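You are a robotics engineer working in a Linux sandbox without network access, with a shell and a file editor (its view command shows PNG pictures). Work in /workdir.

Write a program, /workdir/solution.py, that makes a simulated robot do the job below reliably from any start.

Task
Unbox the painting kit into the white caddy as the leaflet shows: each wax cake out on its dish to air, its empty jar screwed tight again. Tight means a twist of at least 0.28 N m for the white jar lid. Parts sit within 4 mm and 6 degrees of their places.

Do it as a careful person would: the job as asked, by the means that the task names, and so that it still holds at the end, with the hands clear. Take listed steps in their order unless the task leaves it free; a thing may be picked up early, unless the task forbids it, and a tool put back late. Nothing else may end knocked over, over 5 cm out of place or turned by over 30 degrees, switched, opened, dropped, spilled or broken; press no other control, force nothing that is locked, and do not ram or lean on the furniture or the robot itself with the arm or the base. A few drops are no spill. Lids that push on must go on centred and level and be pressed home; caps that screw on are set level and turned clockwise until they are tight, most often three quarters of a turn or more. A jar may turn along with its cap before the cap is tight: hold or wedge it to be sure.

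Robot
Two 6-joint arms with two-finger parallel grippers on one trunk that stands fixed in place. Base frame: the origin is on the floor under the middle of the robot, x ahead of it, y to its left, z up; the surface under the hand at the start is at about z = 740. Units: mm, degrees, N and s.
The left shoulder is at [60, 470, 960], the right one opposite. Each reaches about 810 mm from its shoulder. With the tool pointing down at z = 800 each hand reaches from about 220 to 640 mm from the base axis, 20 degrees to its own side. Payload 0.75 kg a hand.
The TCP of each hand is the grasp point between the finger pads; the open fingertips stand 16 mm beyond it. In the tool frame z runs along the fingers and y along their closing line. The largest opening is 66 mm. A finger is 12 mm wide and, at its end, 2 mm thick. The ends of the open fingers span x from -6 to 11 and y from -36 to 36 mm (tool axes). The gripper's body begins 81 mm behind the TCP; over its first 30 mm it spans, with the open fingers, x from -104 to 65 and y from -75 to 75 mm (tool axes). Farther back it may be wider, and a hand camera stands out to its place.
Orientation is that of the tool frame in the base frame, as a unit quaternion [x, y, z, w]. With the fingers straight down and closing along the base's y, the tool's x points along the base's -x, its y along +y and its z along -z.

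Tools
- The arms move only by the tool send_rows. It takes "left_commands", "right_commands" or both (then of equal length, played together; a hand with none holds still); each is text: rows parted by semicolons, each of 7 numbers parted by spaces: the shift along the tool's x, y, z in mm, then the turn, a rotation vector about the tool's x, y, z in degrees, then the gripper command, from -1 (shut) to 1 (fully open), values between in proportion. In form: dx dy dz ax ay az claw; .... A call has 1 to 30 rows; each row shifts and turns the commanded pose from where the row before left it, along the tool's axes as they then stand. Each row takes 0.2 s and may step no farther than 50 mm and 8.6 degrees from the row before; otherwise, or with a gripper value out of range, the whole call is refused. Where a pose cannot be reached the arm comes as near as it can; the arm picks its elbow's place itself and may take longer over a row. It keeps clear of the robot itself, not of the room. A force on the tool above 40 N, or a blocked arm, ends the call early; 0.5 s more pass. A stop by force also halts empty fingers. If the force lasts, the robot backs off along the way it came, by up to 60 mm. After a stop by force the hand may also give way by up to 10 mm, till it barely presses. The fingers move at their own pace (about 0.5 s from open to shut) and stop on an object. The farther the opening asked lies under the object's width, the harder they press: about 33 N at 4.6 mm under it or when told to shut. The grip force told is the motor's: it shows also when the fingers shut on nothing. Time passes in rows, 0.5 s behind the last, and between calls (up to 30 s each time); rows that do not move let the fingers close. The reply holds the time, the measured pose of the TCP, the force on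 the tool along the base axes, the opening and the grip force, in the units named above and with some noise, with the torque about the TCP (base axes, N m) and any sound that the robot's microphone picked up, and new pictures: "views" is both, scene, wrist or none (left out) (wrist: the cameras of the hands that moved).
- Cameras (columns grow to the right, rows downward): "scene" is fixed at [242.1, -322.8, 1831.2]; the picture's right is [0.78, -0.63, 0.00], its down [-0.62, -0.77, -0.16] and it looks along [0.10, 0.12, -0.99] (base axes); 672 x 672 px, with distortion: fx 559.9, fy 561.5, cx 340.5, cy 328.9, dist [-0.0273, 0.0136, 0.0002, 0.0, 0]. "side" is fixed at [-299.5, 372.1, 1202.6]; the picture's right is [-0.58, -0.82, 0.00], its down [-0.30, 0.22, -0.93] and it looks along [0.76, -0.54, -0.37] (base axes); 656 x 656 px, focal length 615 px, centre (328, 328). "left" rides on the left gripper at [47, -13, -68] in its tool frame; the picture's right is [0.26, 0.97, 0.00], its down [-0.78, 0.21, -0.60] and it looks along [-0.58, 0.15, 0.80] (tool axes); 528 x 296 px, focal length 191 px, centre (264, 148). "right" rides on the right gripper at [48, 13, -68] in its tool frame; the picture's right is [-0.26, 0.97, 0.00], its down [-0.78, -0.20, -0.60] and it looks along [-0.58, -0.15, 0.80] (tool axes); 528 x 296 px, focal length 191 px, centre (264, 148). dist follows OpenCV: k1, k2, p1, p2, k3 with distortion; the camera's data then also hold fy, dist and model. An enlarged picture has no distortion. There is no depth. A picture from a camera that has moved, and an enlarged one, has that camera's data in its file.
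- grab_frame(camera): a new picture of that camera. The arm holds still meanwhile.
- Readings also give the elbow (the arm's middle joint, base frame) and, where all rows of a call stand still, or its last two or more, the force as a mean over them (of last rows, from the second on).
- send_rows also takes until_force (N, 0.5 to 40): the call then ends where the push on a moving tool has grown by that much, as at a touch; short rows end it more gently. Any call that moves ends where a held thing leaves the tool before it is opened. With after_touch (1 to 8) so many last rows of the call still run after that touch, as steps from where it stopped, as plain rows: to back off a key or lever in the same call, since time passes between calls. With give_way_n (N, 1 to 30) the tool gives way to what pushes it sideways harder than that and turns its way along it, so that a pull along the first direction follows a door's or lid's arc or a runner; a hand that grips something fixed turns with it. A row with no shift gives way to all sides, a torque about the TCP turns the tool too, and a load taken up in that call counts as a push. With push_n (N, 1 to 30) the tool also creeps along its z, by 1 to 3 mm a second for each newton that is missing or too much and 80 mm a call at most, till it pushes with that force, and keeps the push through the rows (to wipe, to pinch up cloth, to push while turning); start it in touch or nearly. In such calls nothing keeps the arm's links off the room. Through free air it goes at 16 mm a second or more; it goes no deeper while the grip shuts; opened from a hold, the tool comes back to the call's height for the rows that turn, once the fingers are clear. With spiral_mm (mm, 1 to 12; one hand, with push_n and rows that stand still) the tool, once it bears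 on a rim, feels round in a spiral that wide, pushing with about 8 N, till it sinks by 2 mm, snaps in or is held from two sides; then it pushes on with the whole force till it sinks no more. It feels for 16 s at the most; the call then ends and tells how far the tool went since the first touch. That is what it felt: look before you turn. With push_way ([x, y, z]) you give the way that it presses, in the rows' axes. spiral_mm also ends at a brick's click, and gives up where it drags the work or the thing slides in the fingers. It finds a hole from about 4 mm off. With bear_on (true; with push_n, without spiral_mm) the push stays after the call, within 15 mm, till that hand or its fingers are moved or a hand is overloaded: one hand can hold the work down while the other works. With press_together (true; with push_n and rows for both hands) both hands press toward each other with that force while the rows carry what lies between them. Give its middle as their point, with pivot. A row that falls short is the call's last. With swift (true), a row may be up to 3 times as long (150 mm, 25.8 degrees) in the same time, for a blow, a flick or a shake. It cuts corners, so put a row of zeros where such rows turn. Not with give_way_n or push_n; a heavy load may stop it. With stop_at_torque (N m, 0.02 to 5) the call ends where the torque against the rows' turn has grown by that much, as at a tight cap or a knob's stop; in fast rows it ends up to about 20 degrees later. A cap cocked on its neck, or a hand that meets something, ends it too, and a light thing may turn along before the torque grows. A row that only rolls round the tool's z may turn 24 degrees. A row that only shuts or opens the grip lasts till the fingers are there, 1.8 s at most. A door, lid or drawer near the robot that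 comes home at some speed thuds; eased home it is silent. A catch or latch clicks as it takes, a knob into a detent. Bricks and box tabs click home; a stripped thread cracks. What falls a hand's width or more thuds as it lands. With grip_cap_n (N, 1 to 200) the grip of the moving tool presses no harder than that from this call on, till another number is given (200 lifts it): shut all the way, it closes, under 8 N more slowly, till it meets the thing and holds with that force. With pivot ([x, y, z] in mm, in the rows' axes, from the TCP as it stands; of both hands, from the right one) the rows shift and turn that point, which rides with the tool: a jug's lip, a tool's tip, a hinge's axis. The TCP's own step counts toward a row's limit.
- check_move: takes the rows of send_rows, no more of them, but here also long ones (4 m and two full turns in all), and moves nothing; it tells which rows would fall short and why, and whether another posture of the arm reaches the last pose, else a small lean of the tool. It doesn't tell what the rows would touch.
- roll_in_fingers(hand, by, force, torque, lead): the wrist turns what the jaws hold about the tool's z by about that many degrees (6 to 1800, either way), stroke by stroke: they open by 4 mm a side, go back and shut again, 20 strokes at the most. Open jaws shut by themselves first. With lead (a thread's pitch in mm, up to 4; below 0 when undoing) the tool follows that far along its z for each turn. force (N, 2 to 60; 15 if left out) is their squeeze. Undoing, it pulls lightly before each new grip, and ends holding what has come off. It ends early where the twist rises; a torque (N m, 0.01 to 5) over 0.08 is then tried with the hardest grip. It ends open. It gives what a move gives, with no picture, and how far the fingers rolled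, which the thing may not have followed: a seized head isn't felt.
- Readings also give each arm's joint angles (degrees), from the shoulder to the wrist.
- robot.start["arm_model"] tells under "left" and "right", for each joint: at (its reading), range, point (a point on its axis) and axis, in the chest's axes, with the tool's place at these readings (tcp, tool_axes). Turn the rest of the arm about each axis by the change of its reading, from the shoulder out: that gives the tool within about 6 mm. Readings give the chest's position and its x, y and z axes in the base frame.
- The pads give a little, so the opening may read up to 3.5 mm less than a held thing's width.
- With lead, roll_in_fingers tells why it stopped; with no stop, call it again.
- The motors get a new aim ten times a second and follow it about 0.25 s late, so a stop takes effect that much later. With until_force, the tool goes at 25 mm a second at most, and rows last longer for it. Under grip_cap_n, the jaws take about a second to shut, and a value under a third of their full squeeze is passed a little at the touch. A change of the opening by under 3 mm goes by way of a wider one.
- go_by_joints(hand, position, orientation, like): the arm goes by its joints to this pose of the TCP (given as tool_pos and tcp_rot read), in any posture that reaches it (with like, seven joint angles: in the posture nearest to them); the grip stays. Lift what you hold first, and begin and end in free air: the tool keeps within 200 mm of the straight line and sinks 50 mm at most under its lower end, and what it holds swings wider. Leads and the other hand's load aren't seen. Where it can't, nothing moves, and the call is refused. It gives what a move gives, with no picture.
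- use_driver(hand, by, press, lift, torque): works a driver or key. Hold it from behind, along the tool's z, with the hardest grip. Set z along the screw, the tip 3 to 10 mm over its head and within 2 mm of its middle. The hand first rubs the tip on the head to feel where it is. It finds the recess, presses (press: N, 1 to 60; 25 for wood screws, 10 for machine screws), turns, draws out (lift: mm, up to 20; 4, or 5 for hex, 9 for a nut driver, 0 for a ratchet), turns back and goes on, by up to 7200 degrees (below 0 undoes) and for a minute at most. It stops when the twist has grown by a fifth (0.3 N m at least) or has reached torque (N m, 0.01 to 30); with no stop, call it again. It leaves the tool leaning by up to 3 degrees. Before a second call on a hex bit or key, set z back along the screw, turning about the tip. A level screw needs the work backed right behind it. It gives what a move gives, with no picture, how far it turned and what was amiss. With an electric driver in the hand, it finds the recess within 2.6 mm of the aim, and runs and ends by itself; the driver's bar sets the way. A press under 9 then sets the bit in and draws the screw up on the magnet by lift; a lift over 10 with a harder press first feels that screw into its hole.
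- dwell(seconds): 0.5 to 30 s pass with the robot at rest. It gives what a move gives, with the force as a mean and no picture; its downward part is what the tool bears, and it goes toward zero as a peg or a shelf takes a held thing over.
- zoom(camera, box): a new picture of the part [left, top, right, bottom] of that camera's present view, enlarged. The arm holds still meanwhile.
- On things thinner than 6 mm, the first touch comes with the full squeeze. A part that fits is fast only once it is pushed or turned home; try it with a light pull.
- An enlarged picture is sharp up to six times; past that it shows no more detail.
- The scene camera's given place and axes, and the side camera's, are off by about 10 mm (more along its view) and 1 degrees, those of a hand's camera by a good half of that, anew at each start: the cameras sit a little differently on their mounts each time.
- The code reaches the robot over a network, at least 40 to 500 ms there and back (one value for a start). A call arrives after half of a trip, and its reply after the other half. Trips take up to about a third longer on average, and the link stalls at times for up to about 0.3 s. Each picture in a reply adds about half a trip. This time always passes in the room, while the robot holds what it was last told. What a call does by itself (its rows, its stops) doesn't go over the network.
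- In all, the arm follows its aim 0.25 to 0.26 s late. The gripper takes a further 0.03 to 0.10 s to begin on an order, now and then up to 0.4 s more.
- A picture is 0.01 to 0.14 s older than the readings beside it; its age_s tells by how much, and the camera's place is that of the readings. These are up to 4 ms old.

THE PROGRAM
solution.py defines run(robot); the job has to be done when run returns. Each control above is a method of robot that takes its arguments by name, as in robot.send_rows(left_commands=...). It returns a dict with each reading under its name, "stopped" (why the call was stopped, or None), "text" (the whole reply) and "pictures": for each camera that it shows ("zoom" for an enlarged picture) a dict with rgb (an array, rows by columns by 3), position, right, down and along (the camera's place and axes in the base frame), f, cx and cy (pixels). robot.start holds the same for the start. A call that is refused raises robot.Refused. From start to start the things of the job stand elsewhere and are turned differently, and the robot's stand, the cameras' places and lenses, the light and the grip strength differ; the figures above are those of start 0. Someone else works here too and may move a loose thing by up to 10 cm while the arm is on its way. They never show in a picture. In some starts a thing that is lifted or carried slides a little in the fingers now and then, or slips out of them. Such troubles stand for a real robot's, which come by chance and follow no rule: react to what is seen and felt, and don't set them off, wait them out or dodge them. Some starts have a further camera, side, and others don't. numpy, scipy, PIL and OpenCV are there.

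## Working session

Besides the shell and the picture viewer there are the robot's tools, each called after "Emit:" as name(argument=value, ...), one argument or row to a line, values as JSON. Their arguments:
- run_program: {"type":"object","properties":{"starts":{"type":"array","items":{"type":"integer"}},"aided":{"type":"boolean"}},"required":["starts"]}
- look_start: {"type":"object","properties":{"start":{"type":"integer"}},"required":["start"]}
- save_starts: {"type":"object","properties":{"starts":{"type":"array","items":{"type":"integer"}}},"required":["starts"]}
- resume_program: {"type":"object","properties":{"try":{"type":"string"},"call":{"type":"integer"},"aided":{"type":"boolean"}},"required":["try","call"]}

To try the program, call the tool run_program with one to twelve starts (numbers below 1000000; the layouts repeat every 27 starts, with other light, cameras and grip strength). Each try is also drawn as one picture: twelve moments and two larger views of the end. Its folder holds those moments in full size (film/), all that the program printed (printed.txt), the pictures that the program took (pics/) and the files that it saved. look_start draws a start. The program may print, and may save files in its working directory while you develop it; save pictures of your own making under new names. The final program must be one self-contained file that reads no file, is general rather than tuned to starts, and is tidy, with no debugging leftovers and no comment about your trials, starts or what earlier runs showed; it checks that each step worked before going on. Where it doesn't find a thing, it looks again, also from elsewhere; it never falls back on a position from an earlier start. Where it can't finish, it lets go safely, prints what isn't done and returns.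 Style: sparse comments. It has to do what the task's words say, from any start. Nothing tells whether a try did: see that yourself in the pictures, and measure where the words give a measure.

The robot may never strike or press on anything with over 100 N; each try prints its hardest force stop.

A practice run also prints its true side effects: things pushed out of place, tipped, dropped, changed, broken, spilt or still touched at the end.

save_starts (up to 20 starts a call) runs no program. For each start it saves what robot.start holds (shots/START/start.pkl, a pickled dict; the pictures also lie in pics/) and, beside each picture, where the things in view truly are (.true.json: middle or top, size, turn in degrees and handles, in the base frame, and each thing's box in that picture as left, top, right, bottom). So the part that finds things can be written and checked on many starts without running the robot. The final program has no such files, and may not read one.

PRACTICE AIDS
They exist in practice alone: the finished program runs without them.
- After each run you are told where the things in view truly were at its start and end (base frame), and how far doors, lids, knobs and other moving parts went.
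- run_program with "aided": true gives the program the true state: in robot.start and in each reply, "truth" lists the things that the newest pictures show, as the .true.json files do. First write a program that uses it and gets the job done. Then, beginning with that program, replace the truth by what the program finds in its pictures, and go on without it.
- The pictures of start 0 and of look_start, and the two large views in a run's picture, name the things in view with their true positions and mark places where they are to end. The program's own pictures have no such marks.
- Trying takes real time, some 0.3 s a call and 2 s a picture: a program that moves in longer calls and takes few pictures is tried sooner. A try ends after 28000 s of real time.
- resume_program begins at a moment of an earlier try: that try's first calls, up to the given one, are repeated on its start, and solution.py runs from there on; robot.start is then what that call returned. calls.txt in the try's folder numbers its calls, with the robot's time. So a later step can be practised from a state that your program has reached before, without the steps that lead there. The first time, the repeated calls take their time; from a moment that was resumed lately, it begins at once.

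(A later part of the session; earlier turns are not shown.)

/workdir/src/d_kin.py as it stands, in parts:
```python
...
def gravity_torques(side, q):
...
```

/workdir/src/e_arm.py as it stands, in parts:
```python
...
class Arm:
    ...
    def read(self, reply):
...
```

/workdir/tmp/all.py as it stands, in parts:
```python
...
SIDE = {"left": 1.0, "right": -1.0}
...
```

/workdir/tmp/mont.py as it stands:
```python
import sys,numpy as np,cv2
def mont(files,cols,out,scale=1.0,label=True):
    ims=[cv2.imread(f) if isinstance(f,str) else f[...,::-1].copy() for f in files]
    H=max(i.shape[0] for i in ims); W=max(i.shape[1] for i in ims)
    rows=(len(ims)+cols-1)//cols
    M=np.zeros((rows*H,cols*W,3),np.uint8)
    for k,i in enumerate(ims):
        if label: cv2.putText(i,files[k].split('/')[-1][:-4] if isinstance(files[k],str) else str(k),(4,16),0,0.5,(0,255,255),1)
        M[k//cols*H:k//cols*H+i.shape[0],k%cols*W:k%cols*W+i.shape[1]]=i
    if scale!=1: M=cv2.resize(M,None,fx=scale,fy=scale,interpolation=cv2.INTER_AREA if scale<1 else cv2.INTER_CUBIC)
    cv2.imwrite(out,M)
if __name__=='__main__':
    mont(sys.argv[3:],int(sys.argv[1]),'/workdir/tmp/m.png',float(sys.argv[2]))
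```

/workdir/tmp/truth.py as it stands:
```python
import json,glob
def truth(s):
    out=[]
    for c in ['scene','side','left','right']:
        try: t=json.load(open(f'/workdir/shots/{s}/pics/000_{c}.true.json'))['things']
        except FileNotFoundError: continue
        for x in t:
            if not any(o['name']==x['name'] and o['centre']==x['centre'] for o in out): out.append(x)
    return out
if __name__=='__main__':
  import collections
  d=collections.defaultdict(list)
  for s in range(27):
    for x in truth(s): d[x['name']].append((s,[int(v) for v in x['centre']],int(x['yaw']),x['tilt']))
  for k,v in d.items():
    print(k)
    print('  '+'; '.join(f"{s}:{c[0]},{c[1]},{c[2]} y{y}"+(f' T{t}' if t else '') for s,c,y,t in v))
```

```bash
cd /workdir && cat src/e_arm.py exp/dbg.py exp/e4.py; cat tmp/lib.py
```

```text
# ---------------------------------------------------------------- one arm: where it truly is, and how to move it

BASE, OFFSET, GIVE, STRETCH, PAD, MOUNT, LOCAL = (slice(a, b) for a, b in zip((0, 6, 12, 18, 20, 23, 29), (6, 12, 18, 20, 23, 29, 35)))
LOCAL_SPREAD = vec(0.7, 0.7, 0.7, 0.2, 0.2, 0.3)
MODEL_SPREAD = np.r_[20, 20, 3, 0.3, 0.3, 1.2, 1, 1, 1, 3, 2, 2, 0.01, 0.15, 0.3, 0.6, 0.8, 0.01, 0.7, 0.7, 0.6, 0.6, 0.6,
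                     7, 7, 7, 0.6, 0.6, 0.6, LOCAL_SPREAD]
OPEN = 66.0
WRIST_BOX = (0, 0, 528, 296)


class Arm:
    """The readings come from the motors; a Kalman filter fed by the hand's camera turns them into true poses."""

    def __init__(self, rig, name):
        self.rig, self.name, self.side = rig, name, SIDE[name]
        self.x, self.P = np.zeros(len(MODEL_SPREAD)), np.diag(MODEL_SPREAD ** 2)
        self.q, self.opening, self.cap = None, OPEN, None
        self.read(rig.robot.start)
        self.aim = self.q.copy()
        self.lead = np.array([[-0.2, -0.25, -0.9, -0.3, -0.25, -0.15], [0.2, 0.15, 0.5, 0.3, 0.15, 0.15]])
        self.mount = self.told.inv() * View(rig.robot.start["pictures"][name]).told
        self.known = False

    def read(self, reply):
        key = self.name + "_"
        if key + "tool_pos" not in reply:
            return
        self.told = Pose(reply[key + "tool_pos"], Rotation.from_quat(reply[key + "tcp_rot"]).as_matrix())
        self.width, self.force = reply[key + "gripper_width"], np.array(reply[key + "ft_force"])
        self.torque = np.array(reply[key + "ft_torque"])
        q = np.delete(np.array(reply[key + "joint angles"], float), 2)
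        J = jacobian(self.side, q)
        q = q + np.linalg.solve(J.T @ J + 0.5 * np.eye(6), J.T @ self.told.minus(chain(self.side, q)[0]))
        if self.q is not None:
            keep = np.exp(-norm(J @ (q - self.q) * vec(1, 1, 1, 3, 3, 3)) / 150 - 0.002)
            self.x[LOCAL] *= keep
            self.P[LOCAL] *= keep
            self.P[:, LOCAL] *= keep
            self.P[LOCAL, LOCAL] += np.diag(LOCAL_SPREAD ** 2) * (1 - keep ** 2)
        self.q = q

    def true_pose(self, q, x=None):
        x = self.x if x is None else x
        tool = chain(self.side, q + x[OFFSET] + x[GIVE] * gravity_torques(self.side, q), x[STRETCH])[0] * Pose(x[PAD])
        pivot = Pose(shoulder(self.side))
        return (self.rig.from_base * pivot.nudged(x[BASE]) * pivot.inv() * tool).nudged(x[LOCAL])

    def camera_pose(self, x=None):
        x = self.x if x is None else x
        return self.true_pose(self.q, x) * self.mount.nudged(x[MOUNT])

    @property
    def pose(self):
        return self.true_pose(self.q)

    def joints_for(self, pose, near=None, exact=True):
        """Joint readings at which the tool truly has this pose, or None."""
        pivot = Pose(shoulder(self.side))
        to_arm = (self.rig.from_base * pivot.nudged(self.x[BASE]) * pivot.inv()).inv()
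        q = inverse(self.side, to_arm * pose * Pose(-self.x[PAD]), None if near is None else near + self.x[OFFSET])
        if q is None:
            return None
        q = q - self.x[OFFSET]
        for _ in range(2 * exact):
            J = jacobian(self.side, q + self.x[OFFSET])
            miss = pose.minus(self.true_pose(q))
            q = q + np.linalg.solve(J.T @ J + 0.002 * np.eye(6), J.T @ np.r_[to_arm.R @ miss[:3], to_arm.R @ miss[3:]])
        return q

    # -- seeing

    def picture(self, box=None):
        if box is None:
            pic = self.rig.call("grab_frame", camera=self.name)["pictures"][self.name]
        else:
            pic = self.rig.call("zoom", camera=self.name, box=[int(round(b)) for b in box])["pictures"]["zoom"]
        return self.place_view(View(pic))

    def place_view(self, view):
        view.pose, view.tool = self.camera_pose(), self.pose
        view.hidden = finger_mask(view, view.tool, self.width)
        return view

    def camera_slopes(self):
        now = self.camera_pose()
        return np.stack([self.camera_pose(self.x + 0.01 * d).minus(now) / 0.01 for d in np.eye(len(self.x))], 1)

    def absorb(self, H, change, cov):
        """Updates the filter, given the change and the remaining covariance of the quantity H x."""
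        before = H @ self.P @ H.T
        gain = self.P @ H.T @ np.linalg.inv(before)
        self.x = self.x + gain @ change
        self.P = self.P - gain @ (before - cov) @ gain.T
        return gain

    def fix(self, view):
        """Corrects the hand's pose by the fixed things in a fresh view; tells whether that worked."""
        H = self.camera_slopes()
        spread = H @ self.P @ H.T
        fit = None
        if self.known:
            doubt = np.sqrt(np.trace(spread[3:, 3:])) / 57 + np.sqrt(np.trace(spread[:3, :3])) / 120
            first = float(np.clip(1.5 * doubt * view.f, 3, 12))
            fit = fit_camera(view, spread, (first, 0.6 * first + 0.8, 2.5, 2))
        if fit is None or fit.share < 0.55:
            wide = search_camera(view, spread + np.diag(vec(3, 3, 3, 1, 1, 1) ** 2), 8.0 if not self.known else 3.0)
            if wide and wide.share > 0.6 and wide.count > 150:
                fit = fit_camera(view, spread, (2.5, 2), wide.x)
        good = fit is not None and fit.share >= 0.55 and fit.count >= (25 if self.known else 150)
        if good:
            seen = view.pose.nudged(fit.x)
            gain = self.absorb(H, fit.x, fit.cov)
            self.x = self.x + gain @ seen.minus(self.camera_pose())
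            self.known = True
        self.place_view(view)
        return good

    def look(self, box=None):
        view = self.picture(box)
        view.fixed = self.fix(view)
        return view

    def learn_mount(self, views):
        """Finds the camera's place on the hand from the fingertips; views are (view, opening)."""
        mount = self.mount
        grid = np.arange(-19.5, 19.6, 1.5)
        shifts = np.stack(np.meshgrid(grid, grid, grid), -1).reshape(-1, 3)
        score = np.zeros(len(shifts))
        for view, width in views:
            view.hidden = None
            e = finger_edges(width, np.zeros(3), 12)[::3]
            light = cv2.GaussianBlur(np.clip(view.img.mean(2), 45, 110), (0, 0), 2)
            n, uv = image_normals(view, e, mount)[2], view.project(e.p[None] - shifts[:, None], mount)
            score += (view.sample(uv + 5 * n, light) - view.sample(uv - 5 * n, light)).sum(1)
        x = np.r_[shifts[score.argmax()], 0, 0, 0]
        spread = self.P[MOUNT, MOUNT]
        for length, reaches in ((12, (12, 8, 6, 4)), (26, (6, 4, 3, 2, 2))):
            edges = [finger_edges(width, mount.p + x[:3], length) for _, width in views]
            fit = fit_edges(lambda x: [(v, e, mount.nudged(x), True) for (v, _), e in zip(views, edges)], x, spread, reaches,
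                            self.x[MOUNT], noise=2.0)
            x = fit.x
        if fit.share > 0.55:
            self.absorb(np.eye(len(self.x))[MOUNT], x - self.x[MOUNT], fit.cov)
        return fit.share > 0.55

    # -- moving

    def rows(self, aims, opening=None):
        """Rows that take the commanded pose through these joint angles."""
        if opening is not None:
            self.opening = float(np.clip(opening, 0, OPEN))
        rows, before = [], chain(self.side, self.aim)[0]
        for aim in aims:
            after = chain(self.side, aim)[0]
            step = before.inv() * after
            rows.append(" ".join("%.4f" % v for v in (*step.p, *rotvec(step.R), self.opening / 33 - 1)))
            before, self.aim = after, aim
        return rows

    def aims_along(self, path):
        """Commands for a path of joint angles that lead each joint by as much as its friction holds it back."""
        aims, before, lead = [], self.q, self.aim - self.q
        for q in path:
            moved = q - before
            lead = np.where(moved > 0.02, self.lead[1], np.where(moved < -0.02, self.lead[0], np.clip(lead, *self.lead)))
            aims.append(np.clip(q + lead, Q_LOW + 0.5, Q_HIGH - 0.5))
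            before = np.where(np.abs(moved) > 0.02, q, before)
        return aims

    def within_steps(self, aims):
        out, before = [], self.aim
        for aim in aims:
            step = chain(self.side, aim)[0].minus(chain(self.side, before)[0])
            count = int(max(norm(step[:3]) / 45, norm(step[3:]) / 7.8)) + 1
            out += [before + (aim - before) * (k + 1) / count for k in range(count)]
            before = aim
        return out

    def follow(self, path, opening=None, free=True, **options):
        """Moves through a path of joint angles, one row each."""
        start = self.q
        aims = self.within_steps(self.aims_along(path))
        for k in range(0, len(aims), 30):
            rows = self.rows(aims[k:k + 30], opening)
            reply = self.rig.call("send_rows", **{self.name + "_commands": ";".join(rows)}, **options)
            if reply["stopped"] or "out of reach" in reply["text"]:
                return reply
        if free:
            last = path[-1] - (path[-3] if len(path) > 2 else start)
            for j in np.flatnonzero((np.abs(last) > 0.1) & ((self.q - start) * last > 0.05 * np.abs(last))):
                way = int(last[j] > 0)
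                self.lead[way, j] += 0.3 * np.clip(self.aim[j] - self.q[j] - self.lead[way, j], -0.3, 0.3)
        return reply

    def line(self, target, step=12.0, turn=4.0):
        """Joint angles along a straight line to a true pose, easing in and out."""
        start = self.pose
        gap = target.minus(start)
        count = int(np.ceil(max(norm(gap[:3]) / step, norm(gap[3:]) / turn, 0.01)))
        shares = (np.arange(count) + 1.0) / count
        if count > 1:
            t = (np.arange(count + 2) + 1.0) / (count + 2)
            shares = 0.35 * t + 0.65 * (3 - 2 * t) * t * t
        path, q = [], self.q
        for share in shares:
            q = self.joints_for(start.toward(target, share), q)
            if q is None or (q < Q_LOW).any() or (q > Q_HIGH).any():
                raise Trouble("the %s arm cannot reach that far" % self.name)
            path.append(q)
        return path

    def move(self, target, step=12.0, **options):
        return self.follow(self.line(target, step), **options)

    def settle(self, target, within=0.5, tries=4):
        """Trims the pose till the tool is where it should be."""
        for _ in range(tries):
            miss = target.minus(self.pose)
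            if norm(miss * vec(1, 1, 0.6, 0.7, 0.7, 0.7)) < within:
                break
            self.move(target)
        return target.minus(self.pose)

    def grip(self, opening, cap=None, rows=1):
        options = {} if cap is None or cap == self.cap else {"grip_cap_n": cap}
        self.cap = cap or self.cap
        return self.rig.call("send_rows", **{self.name + "_commands": ";".join(self.rows([self.aim] * rows, opening))}, **options)


class Rig:
    """The robot, its two arms and the way from the base frame to the work frame."""

    def __init__(self, robot):
        self.robot, self.from_base, self.arms = robot, Pose(), {}
        self.arms = {name: Arm(self, name) for name in SIDE}

    def call(self, control, **arguments):
        reply = getattr(self.robot, control)(**arguments)
        for arm in self.arms.values():
            arm.read(reply)
        return reply

import pickle, time
np.set_printoptions(suppress=True,linewidth=200,precision=2)
LOG=[]; OUT=open('out.txt','w')
def say(*a): print(*a,file=OUT,flush=True)
_call=Rig.call
def call(self,control,**k):
    r=_call(self,control,**k)
    LOG.append(dict(c=control,k=k,r=dict(r),aim={n:a.aim.copy() for n,a in self.arms.items()},q={n:a.q.copy() for n,a in self.arms.items()}))
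    if 'time' in r: self.time=r['time']
    if r.get('truth'): self.truth=r['truth']
    return r
Rig.call=call
KNOWN=('time','left_','right_','chest','left joints','right joints','taken')
def extra(r): return [t for t in r['text'].split('\n') if not t.startswith(KNOWN)]
def st(a,tag,r=None):
    say(tag,'t',a.rig.time,'p',a.pose.p,'lead',a.aim-a.q,'F',a.force,a.torque,'w',a.width,(r['stopped'],extra(r)) if r else '')
def save(): pickle.dump(LOG,open('log.pkl','wb'))
def caddy_truth(robot):
    C=np.array([t['centre'] for t in robot.start['truth'] if 'tweez' in t['name']][0])+[43,282,0]; C=np.round((C-[20,-5,0])/50)*50+[20,-5,0]; C[2]=0
    return C
def joint_move(a,q,**k):
    n=int(np.abs(q-a.q).max()/5)+2; t=(np.arange(n)+1)/n; t=0.35*t+0.65*(3-2*t)*t*t
    return a.follow([a.q+(q-a.q)*s for s in t],**k)
def sync(a):
    T=chain(a.side,a.q)[0]; a.aim=a.q.copy()
    return a.rig.call('go_by_joints',hand=a.name,position=list(map(float,T.p)),orientation=list(map(float,Rotation.from_matrix(T.R).as_quat())),like=list(map(float,np.insert(a.q,2,0))))
def park(a): return joint_move(a,inverse(a.side,Pose([50,a.side*200,980],about_z(-a.side*90)@DOWN)))
def tool(p,yaw,tilt=0): return Pose(p,about_z(yaw)@about_y(-tilt)@DOWN)
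def reachable(a,T):
    while True:
        q=a.joints_for(T)
        if q is not None and q[2]>35: return q
        T=T.shifted(unit((a.rig.from_base(shoulder(a.side))-T.p)*[1,1,0])*15)
def calibrate(a):
    s=a.side
    joint_move(a,reachable(a,tool([-70,s*40,910],-s*30,0)))
    vs=[]
    for w in (66,40):
        a.grip(w); vs.append((a.picture((144,70,384,204)),a.width))
    say('mount',a.learn_mount(vs),a.x[MOUNT]); a.grip(66)
    for T in [None,tool([-90,s*120,880],-s*95,10),tool([-100,s*200,870],s*30,0),tool([-60,s*60,880],-s*40,35),tool([-60,s*260,880],-s*20,15)]:
        if T is not None:
            q=reachable(a,T)
            joint_move(a,q)
        b=a.pose; v=a.look(); say('fix',v.fixed,a.pose.minus(b))
    say(a.x)
def run(robot):
  try:
    rig=Rig(robot); C=caddy_truth(robot); rig.from_base=Pose(-C); rig.time=0
    L,R=rig.arms['left'],rig.arms['right']
    for a in (L,R): st(a,'sync',sync(a))
    st(R,'park',park(R)); calibrate(L); a=L
    rng=np.random.default_rng(0)
    for i in range(6):
        T=tool(vec(-80,220,860)+rng.uniform(-25,25,3),rng.uniform(-60,0),rng.uniform(0,20))
        a.move(T); m=[T.minus(a.pose)]
        for k in range(3): a.move(T); m.append(T.minus(a.pose))
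        say('settle',*[x[:3].round(1) for x in m],m[-1][3:])
    say(a.lead)
    # touch the board
    T=tool([-150,150,790],-40); a.move(T.shifted(Z*60)); a.look(); a.move(T); a.settle(T); a.look(); a.grip(20)
    for z in (775,769,767,765,763,761,759):
        st(a,f'down{z}',a.move(tool([-150,150,z],-40),step=3,free=False))
    a.move(T); a.settle(T); st(a,'up')
    st(a,'until',a.move(tool([-150,150,750],-40),step=3,free=False,until_force=6))
    st(a,'zero',a.grip(20))
    a.aim=a.q.copy()
    st(a,'raw up',a.follow([a.joints_for(a.pose.shifted(Z*k*5),a.q) for k in range(1,7)],free=False))
    st(a,'sync',sync(a))
    a.move(T); a.settle(T); st(a,'up')
    T0=a.pose; st(a,'until2',a.move(tool([-150,150,750],-40),step=3,free=False,until_force=12))
    st(a,'sync',sync(a)); a.move(T); st(a,'up')
    # shape pictures
    a.grip(66)
    for yaw in (-125,-80,-35,10):
        T=tool([-100,200,930],yaw); a.move(T); a.look()
        v=View(robot.start['pictures']['side']); u=v.project(a.pose.p+C+Z*90); h=200*v.scale(a.pose.p+C)
        rig.call('zoom',camera='side',box=[int(b) for b in np.clip([u[0]-h,u[1]-h,u[0]+h,u[1]+h],0,656)]); LOG[-1]['pose']=(a.pose.p+C,a.pose.R)
    park(a); rig.call('grab_frame',camera='scene')
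  finally: save()
import glob,pickle
src=''.join(open(f).read() for f in sorted(glob.glob('/workdir/src/[a-y]_*.py')))
exec(compile(src,'/workdir/tmp/all.py','exec'),globals())
open('/workdir/tmp/all.py','w').write(src)
import sys; sys.path.insert(0,'/workdir/tmp')
from mont import mont
np.set_printoptions(suppress=True,linewidth=200,precision=2)
def draw(v,e,pose=None,ok=None,k=1,im=None):
    if im is None:
        im=np.clip(v.img,0,255).astype(np.uint8); im=cv2.resize(im,None,fx=k,fy=k,interpolation=cv2.INTER_CUBIC)
    uv=(v.project(e.p if hasattr(e,'p') else e,pose)+0.5)*k-0.5
    for i,u in enumerate(uv):
        if np.abs(u).max()<5000: cv2.circle(im,tuple(int(round(a*16)) for a in u),14,(0,255,0) if ok is None or ok[i] else (255,0,0),-1,cv2.LINE_AA,4)
    return im
```

View /workdir/runs/009_start0/film.png

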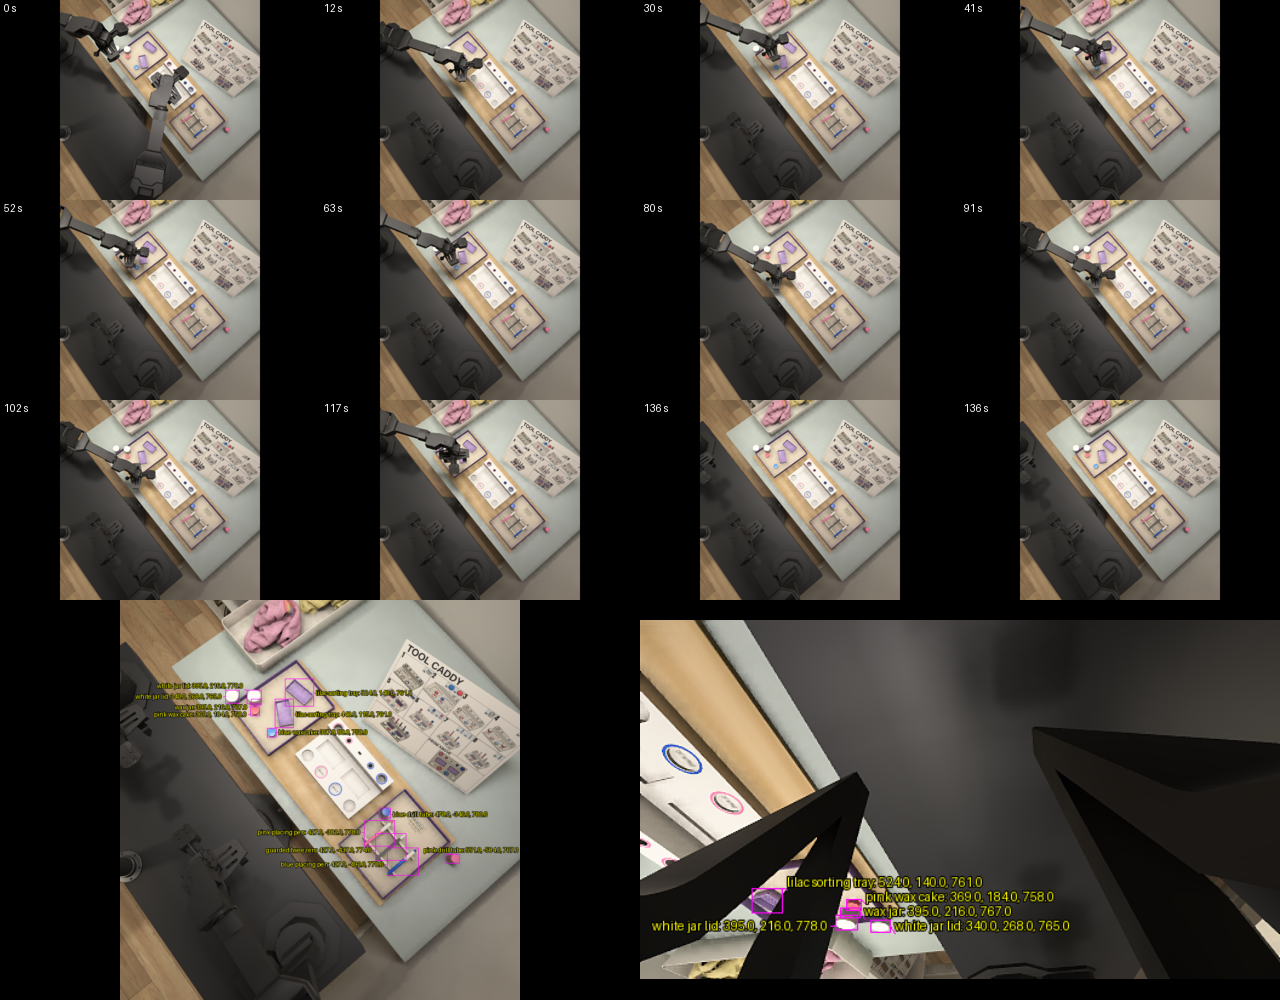

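```bash
cd /workdir && cat runs/009_start0/out.txt | cut -c1-330; cat runs/009_start0/printed.txt | tail -20; ls runs/009_start0/film
```

```text
sync t 0.9 p [-194.6   242.1  1071.29] lead [ 0.03 -0.29  0.03 -0.05 -0.02  0.01] F [-0.7 -0.9  2.3] [-0.01  0.    0.02] w 66.0 (None, [])
sync t 1.8 p [-109.39  -54.8  1036.2 ] lead [ 0.04 -0.25 -0.01 -0.1   0.06 -0.05] F [0.2 0.9 1.5] [0.   0.01 0.02] w 66.0 (None, [])
park t 6.1 p [-419.   -47.   973.6] lead [ 0.21 -0.92 -0.15 -0.04  0.05 -0.04] F [-0.6  4.7  0.8] [-0.15 -0.05 -0.02] w 66.0 (None, [])
mount True [ 3.53 -6.32 -0.53  0.09  0.13  0.12]
fix True [ 3.44  2.52 -0.58  0.42  0.69 -2.65]
fix True [ 0.01  0.22  0.46 -0.15 -0.02 -0.08]
fix True [-1.16  0.16  0.06 -0.04  0.04  0.04]
fix True [ 1.16  0.05  0.55  0.2  -0.21  0.01]
fix True [-0.39  0.43  0.19  0.03  0.03  0.07]
[ 2.46 -0.93  0.42 -0.02  0.01  0.24 -0.17 -0.06  0.34  0.43  0.45 -3.03  0.   -0.   -0.01 -0.12 -0.13 -0.    0.09 -0.08 -0.1  -0.02  0.08  3.48 -6.29 -0.56  0.1   0.17  0.13 -0.04  0.2   0.16  0.02
  0.03  0.03]
settle [-0.4 -0.   2.4] [ 1.4 -2.   4.7] [-1.   0.3  1.2] [ 1.2 -0.9  4.3] [-0.29 -0.45 -0.07]
settle [ 1.6 -1.7 13.3] [ 1.5 -0.9 11.6] [ 2.9 -2.1 13.7] [ 1.4 -0.8 11. ] [-0.91 -1.01  0.06]
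settle [ 0.5 -0.4  3.2] [-0.6  0.8  0.9] [0.  0.7 2.2] [ 0.  -0.8  2.7] [-0.41 -0.31 -0.18]
settle [ 1.8 -2.7 13.7] [ 3.3 -3.4 13.5] [ 0.6 -0.5 10. ] [ 1.6 -2.3 10.6] [-1.2  -0.89 -0.13]
settle [ 1.2 -1.3  2.1] [ 0.8 -0.6  2.3] [ 0.3 -0.2  1.3] [ 1.7 -2.4  5. ] [-0.42 -0.41 -0.04]
settle [ 2.6 -3.5 12.2] [ 1.4 -0.6  9.2] [ 1.  -0.9  8.2] [ 0.9 -0.7  7.8] [-0.51 -0.7   0.14]
[[-0.08 -1.06 -0.65  0.   -0.26  0.  ]
 [ 0.14 -0.25  0.38 -0.01  0.06  0.22]]
down775 t 78.3 p [-149.7   150.99  773.6 ] lead [ 0.15 -0.57 -0.34  0.23 -0.62 -0.16] F [-4.1  6.3  1.7] [0.12 0.04 0.  ] w 20.0 (None, [])
down769 t 79.9 p [-150.78  151.79  767.42] lead [ 0.15 -0.39  0.01  0.05 -0.47 -0.04] F [-1.2  0.9  2.2] [ 0.14  0.04 -0.01] w 20.0 (None, [])
down767 t 80.8 p [-150.07  150.5   765.62] lead [ 0.15 -0.54 -0.4   0.06 -0.48 -0.08] F [-1.5  3.7  2.1] [0.13 0.1  0.  ] w 20.0 (None, [])
down765 t 81.7 p [-149.97  150.71  764.92] lead [ 0.17 -1.11  0.25  0.06 -0.53 -0.07] F [ 1.6 -2.4  0.3] [0.13 0.11 0.  ] w 20.0 (None, [])
down763 t 82.6 p [-149.96  150.5   764.71] lead [ 0.15 -0.06  0.05  0.09 -0.42 -0.06] F [ 1.9 -2.3 11.9] [ 0.26  0.02 -0.02] w 19.8 (None, [])
down761 t 84.2 p [-150.06  150.4   764.71] lead [ 0.15  0.14 -0.69  0.05 -0.64 -0.05] F [-4.2  7.4  7.6] [ 0.18  0.02 -0.03] w 20.2 (None, [])
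down759 t 85.7 p [-150.06  150.21  764.71] lead [ 0.14  0.34 -0.65  0.05 -0.84 -0.16] F [-5.7 10.8 13.1] [ 0.24  0.03 -0.01] w 20.5 (None, [])
up t 92.3 p [-151.44  152.96  782.11] lead [ 0.14 -2.15 -0.15  0.   -0.12 -0.06] F [ 4.8 -7.6 -2.7] [ 0.1   0.1  -0.04] w 20.0 
until t 95.5 p [-151.67  152.01  764.85] lead [ 0.05  1.48 -0.97  0.08 -2.    0.18] F [ 2.4 -4.4  4.5] [0.1  0.2  0.03] w 19.8 ("stopped in row 10 (left hand): the force on the tool changed by as much as was asked; the commanded pose now lies on the row's line, as far along as the tool got", ["stopped in row 10 (left hand): the 
zero t 96.4 p [-151.67  152.01  764.85] lead [ 0.05  1.48 -0.97  0.08 -2.    0.18] F [ 1.3 -3.7  3.5] [ 0.11  0.15 -0.01] w 20.0 (None, [])
raw up t 98.4 p [-151.13  150.32  796.36] lead [-0.02 -1.48 -0.31 -0.05  0.1   0.02] F [ 0.9  0.1 -3.7] [-0.1  -0.11 -0.01] w 20.0 (None, [])
sync t 99.3 p [-151.65  152.13  793.39] lead [ 0.02 -0.32  0.    0.08 -0.27  0.12] F [ 0.8 -0.8  1.7] [0.11 0.04 0.01] w 20.0 (None, [])
up t 104.0 p [-151.12  150.74  787.41] lead [-0.09 -1.74 -0.63 -0.18  0.03  0.37] F [-0.6  1.4 -2.4] [-0.12 -0.09  0.  ] w 20.0 
until2 t 107.6 p [-151.57  151.8   764.77] lead [-0.06  1.51 -1.06 -0.23 -1.84  0.22] F [ 2.5 -2.7  1.7] [-0.07 -0.1   0.02] w 20.0 ("stopped in row 11 (left hand): the force on the tool changed by as much as was asked; the commanded pose now lies on the row's line, as far along as the tool got", ["stopped in row 11 (left hand):
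sync t 108.5 p [-151.77  152.29  764.68] lead [-0.01 -0.01 -0.01  0.05 -0.13  0.08] F [0.9 0.9 7.9] [ 0.05  0.07 -0.01] w 20.0 (None, [])
up t 110.3 p [-150.92  151.66  782.83] lead [-0.02 -2.23 -0.66  0.01  0.25 -0.15] F [ 1.6 -3.4 -2.3] [-0.05 -0.07  0.  ] w 20.0 
00_0s.png
01_12s.png
02_30s.png
03_41s.png
04_52s.png
05_63s.png
06_80s.png
07_91s.png
08_102s.png
09_117s.png
10_136s.png
11_136s.png
```

```bash
cd /workdir && python3 -c "
import cv2,glob,numpy as np
fs=sorted(glob.glob('runs/009_start0/film/*.png'))
ims=[cv2.imread(f) for f in fs]; print(ims[0].shape)
o=[]
for f,i in zip(fs,ims):
    c=cv2.resize(i[60:300,130:370],None,fx=1.4,fy=1.4,interpolation=cv2.INTER_CUBIC); cv2.putText(c,f.split('/')[-1],(5,20),0,0.6,(0,255,255),2); o.append(c)
cv2.imwrite('tmp/m.png',np.vstack([np.hstack(o[k:k+4]) for k in (0,4,8)]))
"; python3 -c "
import sys; sys.path.insert(0,'/workdir/tmp')
from truth import truth
for t in truth(0): print(t if not isinstance(t,dict) else {k:t[k] for k in t if k in ('name','centre','top','size','turn')})
" 2>&1 | cut -c1-200 | head -40
```

```text
(400, 640, 3)
{'name': 'wax jar', 'centre': [391.0, 209.0, 767.0], 'size': [38.0, 38.0, 28.0]}
{'name': 'pink wax cake', 'centre': [365.0, 175.0, 758.0], 'size': [29.0, 29.0, 10.0]}
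{'name': 'lilac sorting tray', 'centre': [423.0, 80.0, 761.0], 'size': [88.0, 48.0, 16.0]}
{'name': 'pink placing pen', 'centre': [427.0, -382.0, 778.0], 'size': [13.0, 13.0, 120.0]}
{'name': 'pink drill tube', 'centre': [551.0, -584.0, 767.0], 'size': [25.0, 25.0, 54.0]}
{'name': 'wax jar', 'centre': [339.0, 264.0, 754.0], 'size': [38.0, 38.0, 28.0]}
{'name': 'blue wax cake', 'centre': [365.0, 79.0, 758.0], 'size': [29.0, 29.0, 10.0]}
{'name': 'lilac sorting tray', 'centre': [521.0, 135.0, 761.0], 'size': [88.0, 48.0, 16.0]}
{'name': 'blue placing pen', 'centre': [427.0, -492.0, 778.0], 'size': [13.0, 13.0, 120.0]}
{'name': 'blue drill tube', 'centre': [478.0, -346.0, 780.0], 'size': [25.0, 25.0, 54.0]}
{'name': 'guarded tweezers', 'centre': [427.0, -437.0, 774.0], 'size': [10.0, 5.0, 120.0]}
{'name': 'white jar lid', 'centre': [391.0, 209.0, 778.0], 'size': [43.0, 43.0, 12.0]}
{'name': 'white jar lid', 'centre': [339.0, 264.0, 765.0], 'size': [43.0, 43.0, 12.0]}
{'name': 'white desk caddy', 'centre': [470.0, -155.0, 775.0], 'size': [270.0, 180.0, 52.0]}
{'name': 'unboxing project board', 'centre': [445.0, -155.0, 744.0], 'size': [800.0, 320.0, 9.0]}
{'name': 'purple kit carton', 'centre': [445.0, 127.0, 759.0], 'size': [216.0, 276.0, 20.0]}
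```

View /workdir/tmp/m.png

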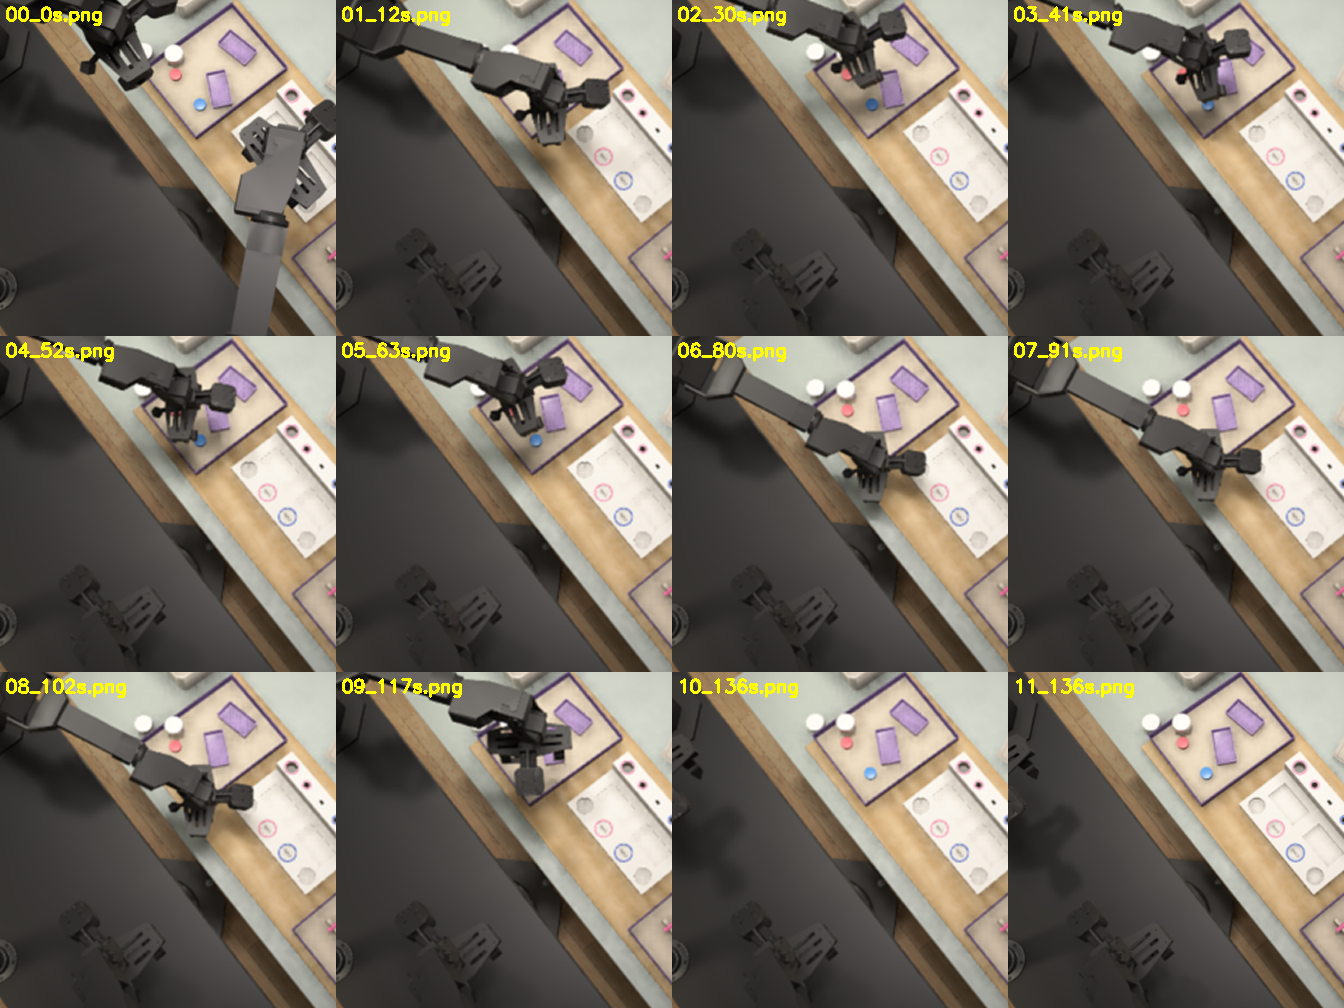

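```bash
cd /workdir && python3 -c "
import cv2,glob,numpy as np
a=cv2.imread('runs/009_start0/pics/000_scene.png'); b=cv2.imread('runs/009_start0/pics/111_scene.png')
f=lambda i: cv2.resize(i[60:560,150:600],None,fx=1.6,fy=1.6,interpolation=cv2.INTER_CUBIC)
d=cv2.absdiff(a,b)*3
cv2.imwrite('tmp/m.png',np.hstack([f(cv2.addWeighted(a,0.5,b,0.5,0)),f(d)]))
"; cat runs/009_start0/calls.txt | sed -n 85,115p | cut -c1-160
```

```text
85 125.9 s zoom
86 129.7 s send_rows
87 129.9 s grab_frame
88 130.3 s zoom
89 135.5 s send_rows
90 135.7 s grab_frame
```

View /workdir/tmp/m.png

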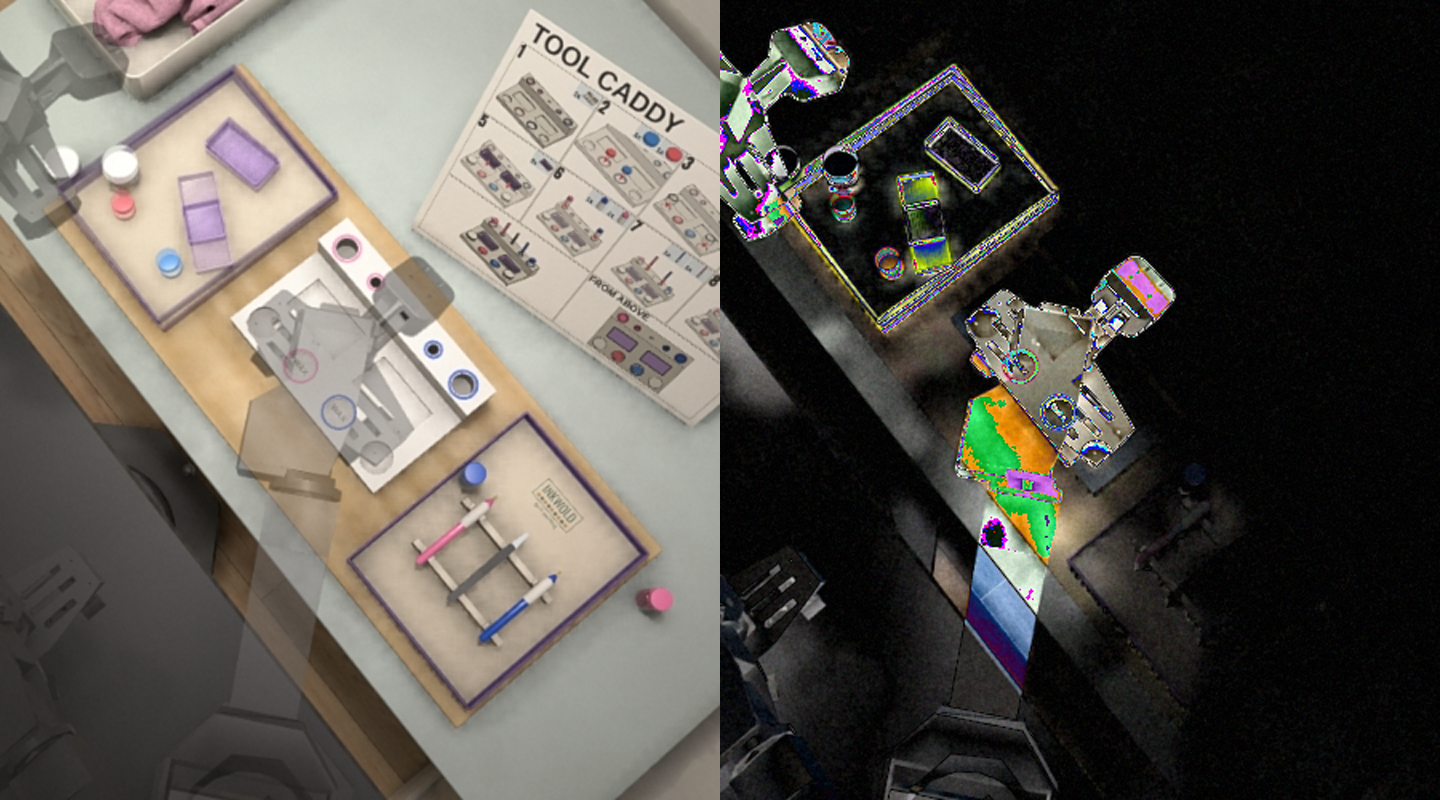

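```bash
cd /workdir
cat > tmp/fr.py <<'E'
exec(open('/workdir/tmp/lib.py').read())
import sys
L=pickle.load(open(sys.argv[1],'rb')); n=sys.argv[2]; s=SIDE[n]
prev=None
for i,e in enumerate(L):
    q,a=e['q'][n],e['aim'][n]
    if e['c'] in('send_rows','go_by_joints') and prev is not None and (n+'_commands' in e['k'] or e['k'].get('hand')==n):
        rows=e['k'].get(n+'_commands','').count(';')+1
        print(i,rows,'dq',(q-prev[0]).round(2),'lead',(a-q).round(2),'g',gravity_torques(s,q)[[1,2,3,4]].round(1))
    prev=(q,a)
E
python3 tmp/fr.py runs/009_start0/log.pkl left | head -60
```

```text
3 8 dq [ -1.    34.83 -28.4   -0.11  -7.53 -30.8 ] lead [ 0.   -0.68 -0.37 -0.22 -0.26  0.08] g [8.6 3.3 0.  0. ]
4 1 dq [-0.01  0.03 -0.1  -0.05 -0.02 -0.  ] lead [ 0.01 -0.71 -0.27 -0.16 -0.24  0.08] g [8.6 3.3 0.  0. ]
6 1 dq [-0.04  0.28 -0.56 -0.13  0.35 -0.03] lead [ 0.04 -0.99  0.29 -0.03 -0.59  0.11] g [8.6 3.3 0.  0. ]
8 1 dq [ 0.01  0.05 -0.03 -0.05 -0.07  0.01] lead [ 0.03 -1.04  0.32  0.02 -0.52  0.1 ] g [8.6 3.3 0.  0. ]
10 15 dq [ -3.42  -0.19  10.26   6.19 -16.21 -66.75] lead [-0.25 -2.27 -0.39  0.41  0.05 -0.24] g [ 8.6  3.4 -0.1  0.1]
12 26 dq [ -1.68 -11.04  21.34  -6.65  -2.74 124.65] lead [-0.12 -2.5   0.41  0.03 -0.26 -0.06] g [ 7.8  3.1  0.1 -0. ]
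14 16 dq [  8.19   7.58 -12.01 -18.16 -28.43 -52.72] lead [ 0.01 -0.42 -0.93  0.06 -0.44 -0.38] g [8.7 3.6 0.2 0.3]
16 8 dq [-13.1  -20.95  34.19   9.49   6.4    2.43] lead [-0.11 -2.03  0.12  0.04  0.17  0.27] g [6.8 3.1 0.1 0.2]
18 12 dq [  1.03   6.23  -4.08  12.54  -7.2  -45.26] lead [ 0.2  -0.32 -0.79  0.19 -0.13 -0.  ] g [ 7.3  3.1 -0.   0.2]
19 1 dq [-0.    0.05  0.27  0.05  0.28 -0.05] lead [ 0.2  -0.89  0.11 -0.24  0.04  0.41] g [ 7.3  3.1 -0.   0.2]
20 1 dq [ 0.02 -0.03 -0.6  -0.22  0.11  0.31] lead [ 0.18 -0.85 -0.44 -0.02 -0.45  0.1 ] g [ 7.3  3.1 -0.   0.2]
21 1 dq [ 0.02  0.07  0.48  0.3  -0.21 -0.08] lead [ 0.16 -0.93  0.23  0.03 -0.25 -0.1 ] g [ 7.3  3.1 -0.   0.2]
22 10 dq [  1.49  -3.2    0.61 -13.9    2.79  40.94] lead [ 0.16 -1.92 -0.81 -0.21  0.25  0.37] g [7.1 3.2 0.1 0.2]
23 4 dq [-0.01 -0.02 -0.34  0.25  0.38 -0.19] lead [ 0.16 -1.99 -0.47 -0.49 -0.07  0.63] g [7.1 3.2 0.1 0.2]
24 1 dq [ 0.03 -0.05  0.5  -0.05 -0.29  0.11] lead [ 0.13 -1.95  0.07 -0.44 -0.17  0.52] g [7.1 3.1 0.1 0.2]
25 4 dq [-0.03 -0.01 -0.52  0.06  0.33  0.02] lead [ 0.15 -1.94 -0.44 -0.5  -0.11  0.59] g [7.1 3.2 0.1 0.2]
26 10 dq [ -1.13   3.52  -9.84  12.44   7.62 -38.22] lead [-0.1  -0.44 -0.65 -0.06  0.1  -0.25] g [ 7.5  3.3 -0.   0.2]
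27 1 dq [ 0.12  0.02 -0.48 -0.46  0.23 -0.04] lead [ 0.08 -0.96 -0.18  0.09 -0.5  -0.24] g [ 7.5  3.3 -0.   0.2]
28 1 dq [-0.05  0.03  0.21  0.3  -0.2  -0.27] lead [-0.16 -0.99  0.49  0.02 -0.3   0.03] g [ 7.5  3.3 -0.   0.2]
29 1 dq [-0.05 -0.02  0.07 -0.15  0.24  0.4 ] lead [-0.11 -0.98  0.5   0.01 -0.57  0.1 ] g [ 7.5  3.3 -0.   0.2]
30 7 dq [ 1.05 -3.73 11.26 -3.94 -0.06 18.54] lead [ 0.15 -2.28  0.54 -0.01 -0.21  0.42] g [7.  3.  0.  0.1]
31 4 dq [-0.   -0.33  0.55  0.26 -0.32  0.01] lead [ 0.16 -2.04  0.05 -0.13 -0.27  0.47] g [7.  3.  0.  0.1]
32 4 dq [-0.01 -0.04 -0.61 -0.1  -0.08  0.1 ] lead [ 0.17 -2.1  -0.4  -0.15 -0.2   0.36] g [7.  3.1 0.  0.1]
33 1 dq [ 0.02 -0.03  0.13 -0.17  0.39  0.23] lead [ 0.14 -2.07  0.54 -0.01 -0.2   0.13] g [7.  3.1 0.  0.1]
34 8 dq [ 5.4   1.87 -5.88 -6.75  1.62 29.27] lead [ 0.11 -0.35 -0.69 -0.08 -0.12  0.27] g [7.2 3.2 0.1 0.1]
35 1 dq [ 0.    0.07 -0.06 -0.02 -0.17  0.  ] lead [-0.18 -1.   -0.67 -0.07 -0.33 -0.2 ] g [7.2 3.2 0.1 0.1]
36 1 dq [-0.   -0.02 -0.15 -0.05  0.08 -0.  ] lead [-0.17 -0.98 -0.54 -0.02 -0.44 -0.2 ] g [7.2 3.2 0.1 0.1]
37 1 dq [-0.06  0.    0.71  0.15 -0.4  -0.02] lead [-0.11 -0.98 -0.17 -0.03 -0.04 -0.18] g [7.2 3.2 0.1 0.1]
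38 7 dq [-4.55 -4.87  6.66  0.02 -1.4  -2.48] lead [-0.03 -2.01  0.21 -0.4  -0.53  0.44] g [6.8 3.1 0.1 0.1]
39 4 dq [ 0.27 -0.18 -0.18 -0.55 -0.45  0.85] lead [-0.02 -1.92 -0.7   0.15 -0.17  0.05] g [6.8 3.1 0.1 0.1]
40 1 dq [-0.23 -0.14  0.01  0.5  -0.   -0.57] lead [-0.03 -1.87 -0.72 -0.21  0.19  0.25] g [6.8 3.1 0.1 0.1]
41 1 dq [-0.01 -0.02 -0.04  0.05  0.01 -0.02] lead [ 0.22 -1.94 -0.68 -0.33  0.18  0.58] g [6.8 3.1 0.1 0.1]
42 12 dq [  9.03  16.93 -25.69   8.21  18.53 -16.09] lead [ 0.11 -0.22 -0.96  0.22  0.33 -0.15] g [8.1 3.2 0.  0.1]
44 7 dq [-0.07  4.84  3.03  0.15 -7.39 -0.3 ] lead [-0.04 -0.44  0.25  0.09 -0.67  0.18] g [8.2 3.1 0.  0.1]
45 1 dq [-0.02  0.01 -0.46 -0.04 -0.32 -0.  ] lead [ 0.19 -1.2  -0.52  0.15 -0.34  0.41] g [8.2 3.1 0.  0.1]
46 1 dq [ 0.    0.02  0.53  0.11 -0.29  0.07] lead [ 0.18 -1.21  0.03  0.04 -0.04  0.34] g [8.2 3.1 0.  0.1]
47 1 dq [-0.01 -0.02 -0.6   0.06  0.71  0.32] lead [ 0.19 -1.18 -0.39 -0.03 -0.26  0.06] g [8.2 3.1 0.  0.1]
48 1 dq [ 0.01 -0.01  0.7  -0.04 -0.69 -0.21] lead [ 0.18 -1.16 -0.17 -0.03 -0.06 -0.03] g [8.2 3.1 0.  0.1]
50 1 dq [ 0.01 -0.02  0.05 -0.05 -0.03  0.13] lead [ 0.17 -1.14 -0.21  0.02 -0.02 -0.15] g [8.2 3.1 0.  0.1]
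51 7 dq [ 0.01  1.83 -0.71 -0.04 -0.81 -0.12] lead [ 0.15 -0.57 -0.34  0.23 -0.62 -0.16] g [8.2 3.  0.  0.1]
52 4 dq [ 0.    0.43  0.45  0.17 -0.81 -0.11] lead [ 0.15 -0.39  0.01  0.05 -0.47 -0.04] g [8.2 3.  0.  0.1]
53 1 dq [ 0.    0.35 -0.33 -0.01 -0.21  0.04] lead [ 0.15 -0.54 -0.4   0.06 -0.48 -0.08] g [8.2 3.  0.  0.1]
54 1 dq [-0.02  0.02  0.11 -0.01 -0.16 -0.01] lead [ 0.17 -1.11  0.25  0.06 -0.53 -0.07] g [8.2 3.  0.  0.1]
55 1 dq [ 0.02 -0.08  0.21 -0.02 -0.32 -0.01] lead [ 0.15 -0.06  0.05  0.09 -0.42 -0.06] g [8.2 3.  0.  0.1]
56 4 dq [ 0.    0.   -0.01  0.04 -0.   -0.01] lead [ 0.15  0.14 -0.69  0.05 -0.64 -0.05] g [8.2 3.  0.  0.1]
57 4 dq [ 0.01  0.02 -0.03  0.   -0.01  0.11] lead [ 0.14  0.34 -0.65  0.05 -0.84 -0.16] g [8.2 3.  0.  0.1]
58 5 dq [-0.   -1.26 -0.17  0.01  2.77  0.02] lead [ 0.14 -2.28 -0.83  0.03  0.17 -0.17] g [8.2 3.  0.  0. ]
59 4 dq [ 0.03 -0.07 -0.55  0.04  0.55 -0.26] lead [ 0.1  -2.3  -0.35 -0.06 -0.35  0.09] g [8.2 3.  0.  0. ]
60 1 dq [ 0.02 -0.16  0.71 -0.1  -0.7   0.31] lead [-0.12 -2.23 -0.24  0.04  0.    0.01] g [8.2 3.  0.  0. ]
61 4 dq [-0.07 -0.1  -0.44  0.1   0.46 -0.11] lead [-0.05 -2.22 -0.53 -0.   -0.11 -0.11] g [8.2 3.  0.  0. ]
62 1 dq [ 0.02 -0.16  0.26 -0.06 -0.26 -0.04] lead [ 0.14 -2.15 -0.15  0.   -0.12 -0.06] g [8.2 3.  0.  0. ]
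63 13 dq [ 0.1   1.59  0.49 -0.07 -2.5  -0.24] lead [ 0.05  1.48 -0.97  0.08 -2.    0.18] g [8.2 3.  0.  0.1]
64 1 dq [0. 0. 0. 0. 0. 0.] lead [ 0.05  1.48 -0.97  0.08 -2.    0.18] g [8.2 3.  0.  0.1]
65 6 dq [ 0.01 -3.   -0.7   0.05  3.34 -0.02] lead [-0.02 -1.48 -0.31 -0.05  0.1   0.02] g [8.2 3.1 0.  0.1]
66 1 dq [-0.02  0.32 -0.   -0.08  0.27 -0.12] lead [ 0.02 -0.32  0.    0.08 -0.27  0.12] g [8.2 3.1 0.  0. ]
67 1 dq [ 0.01  0.37  0.33  0.05 -1.04  0.16] lead [-0.16 -0.31 -0.34  0.09 -0.17  0.36] g [8.2 3.1 0.  0.1]
68 1 dq [-0.03  0.29 -0.38 -0.01 -0.03  0.4 ] lead [-0.14 -0.61 -0.52  0.11 -0.15  0.02] g [8.2 3.1 0.  0.1]
69 1 dq [ 0.   -0.03  0.18  0.17 -0.09 -0.15] lead [-0.14 -1.78 -0.07 -0.07 -0.04 -0.07] g [8.2 3.1 0.  0.1]
70 1 dq [-0.06 -0.01  0.07 -0.01  0.02 -0.3 ] lead [-0.08 -1.77 -0.76 -0.11  0.11  0.23] g [8.2 3.1 0.  0.1]
71 1 dq [ 0.   -0.03 -0.13  0.07  0.08  0.06] lead [-0.09 -1.74 -0.63 -0.18  0.03  0.37] g [8.2 3.1 0.  0.1]
```

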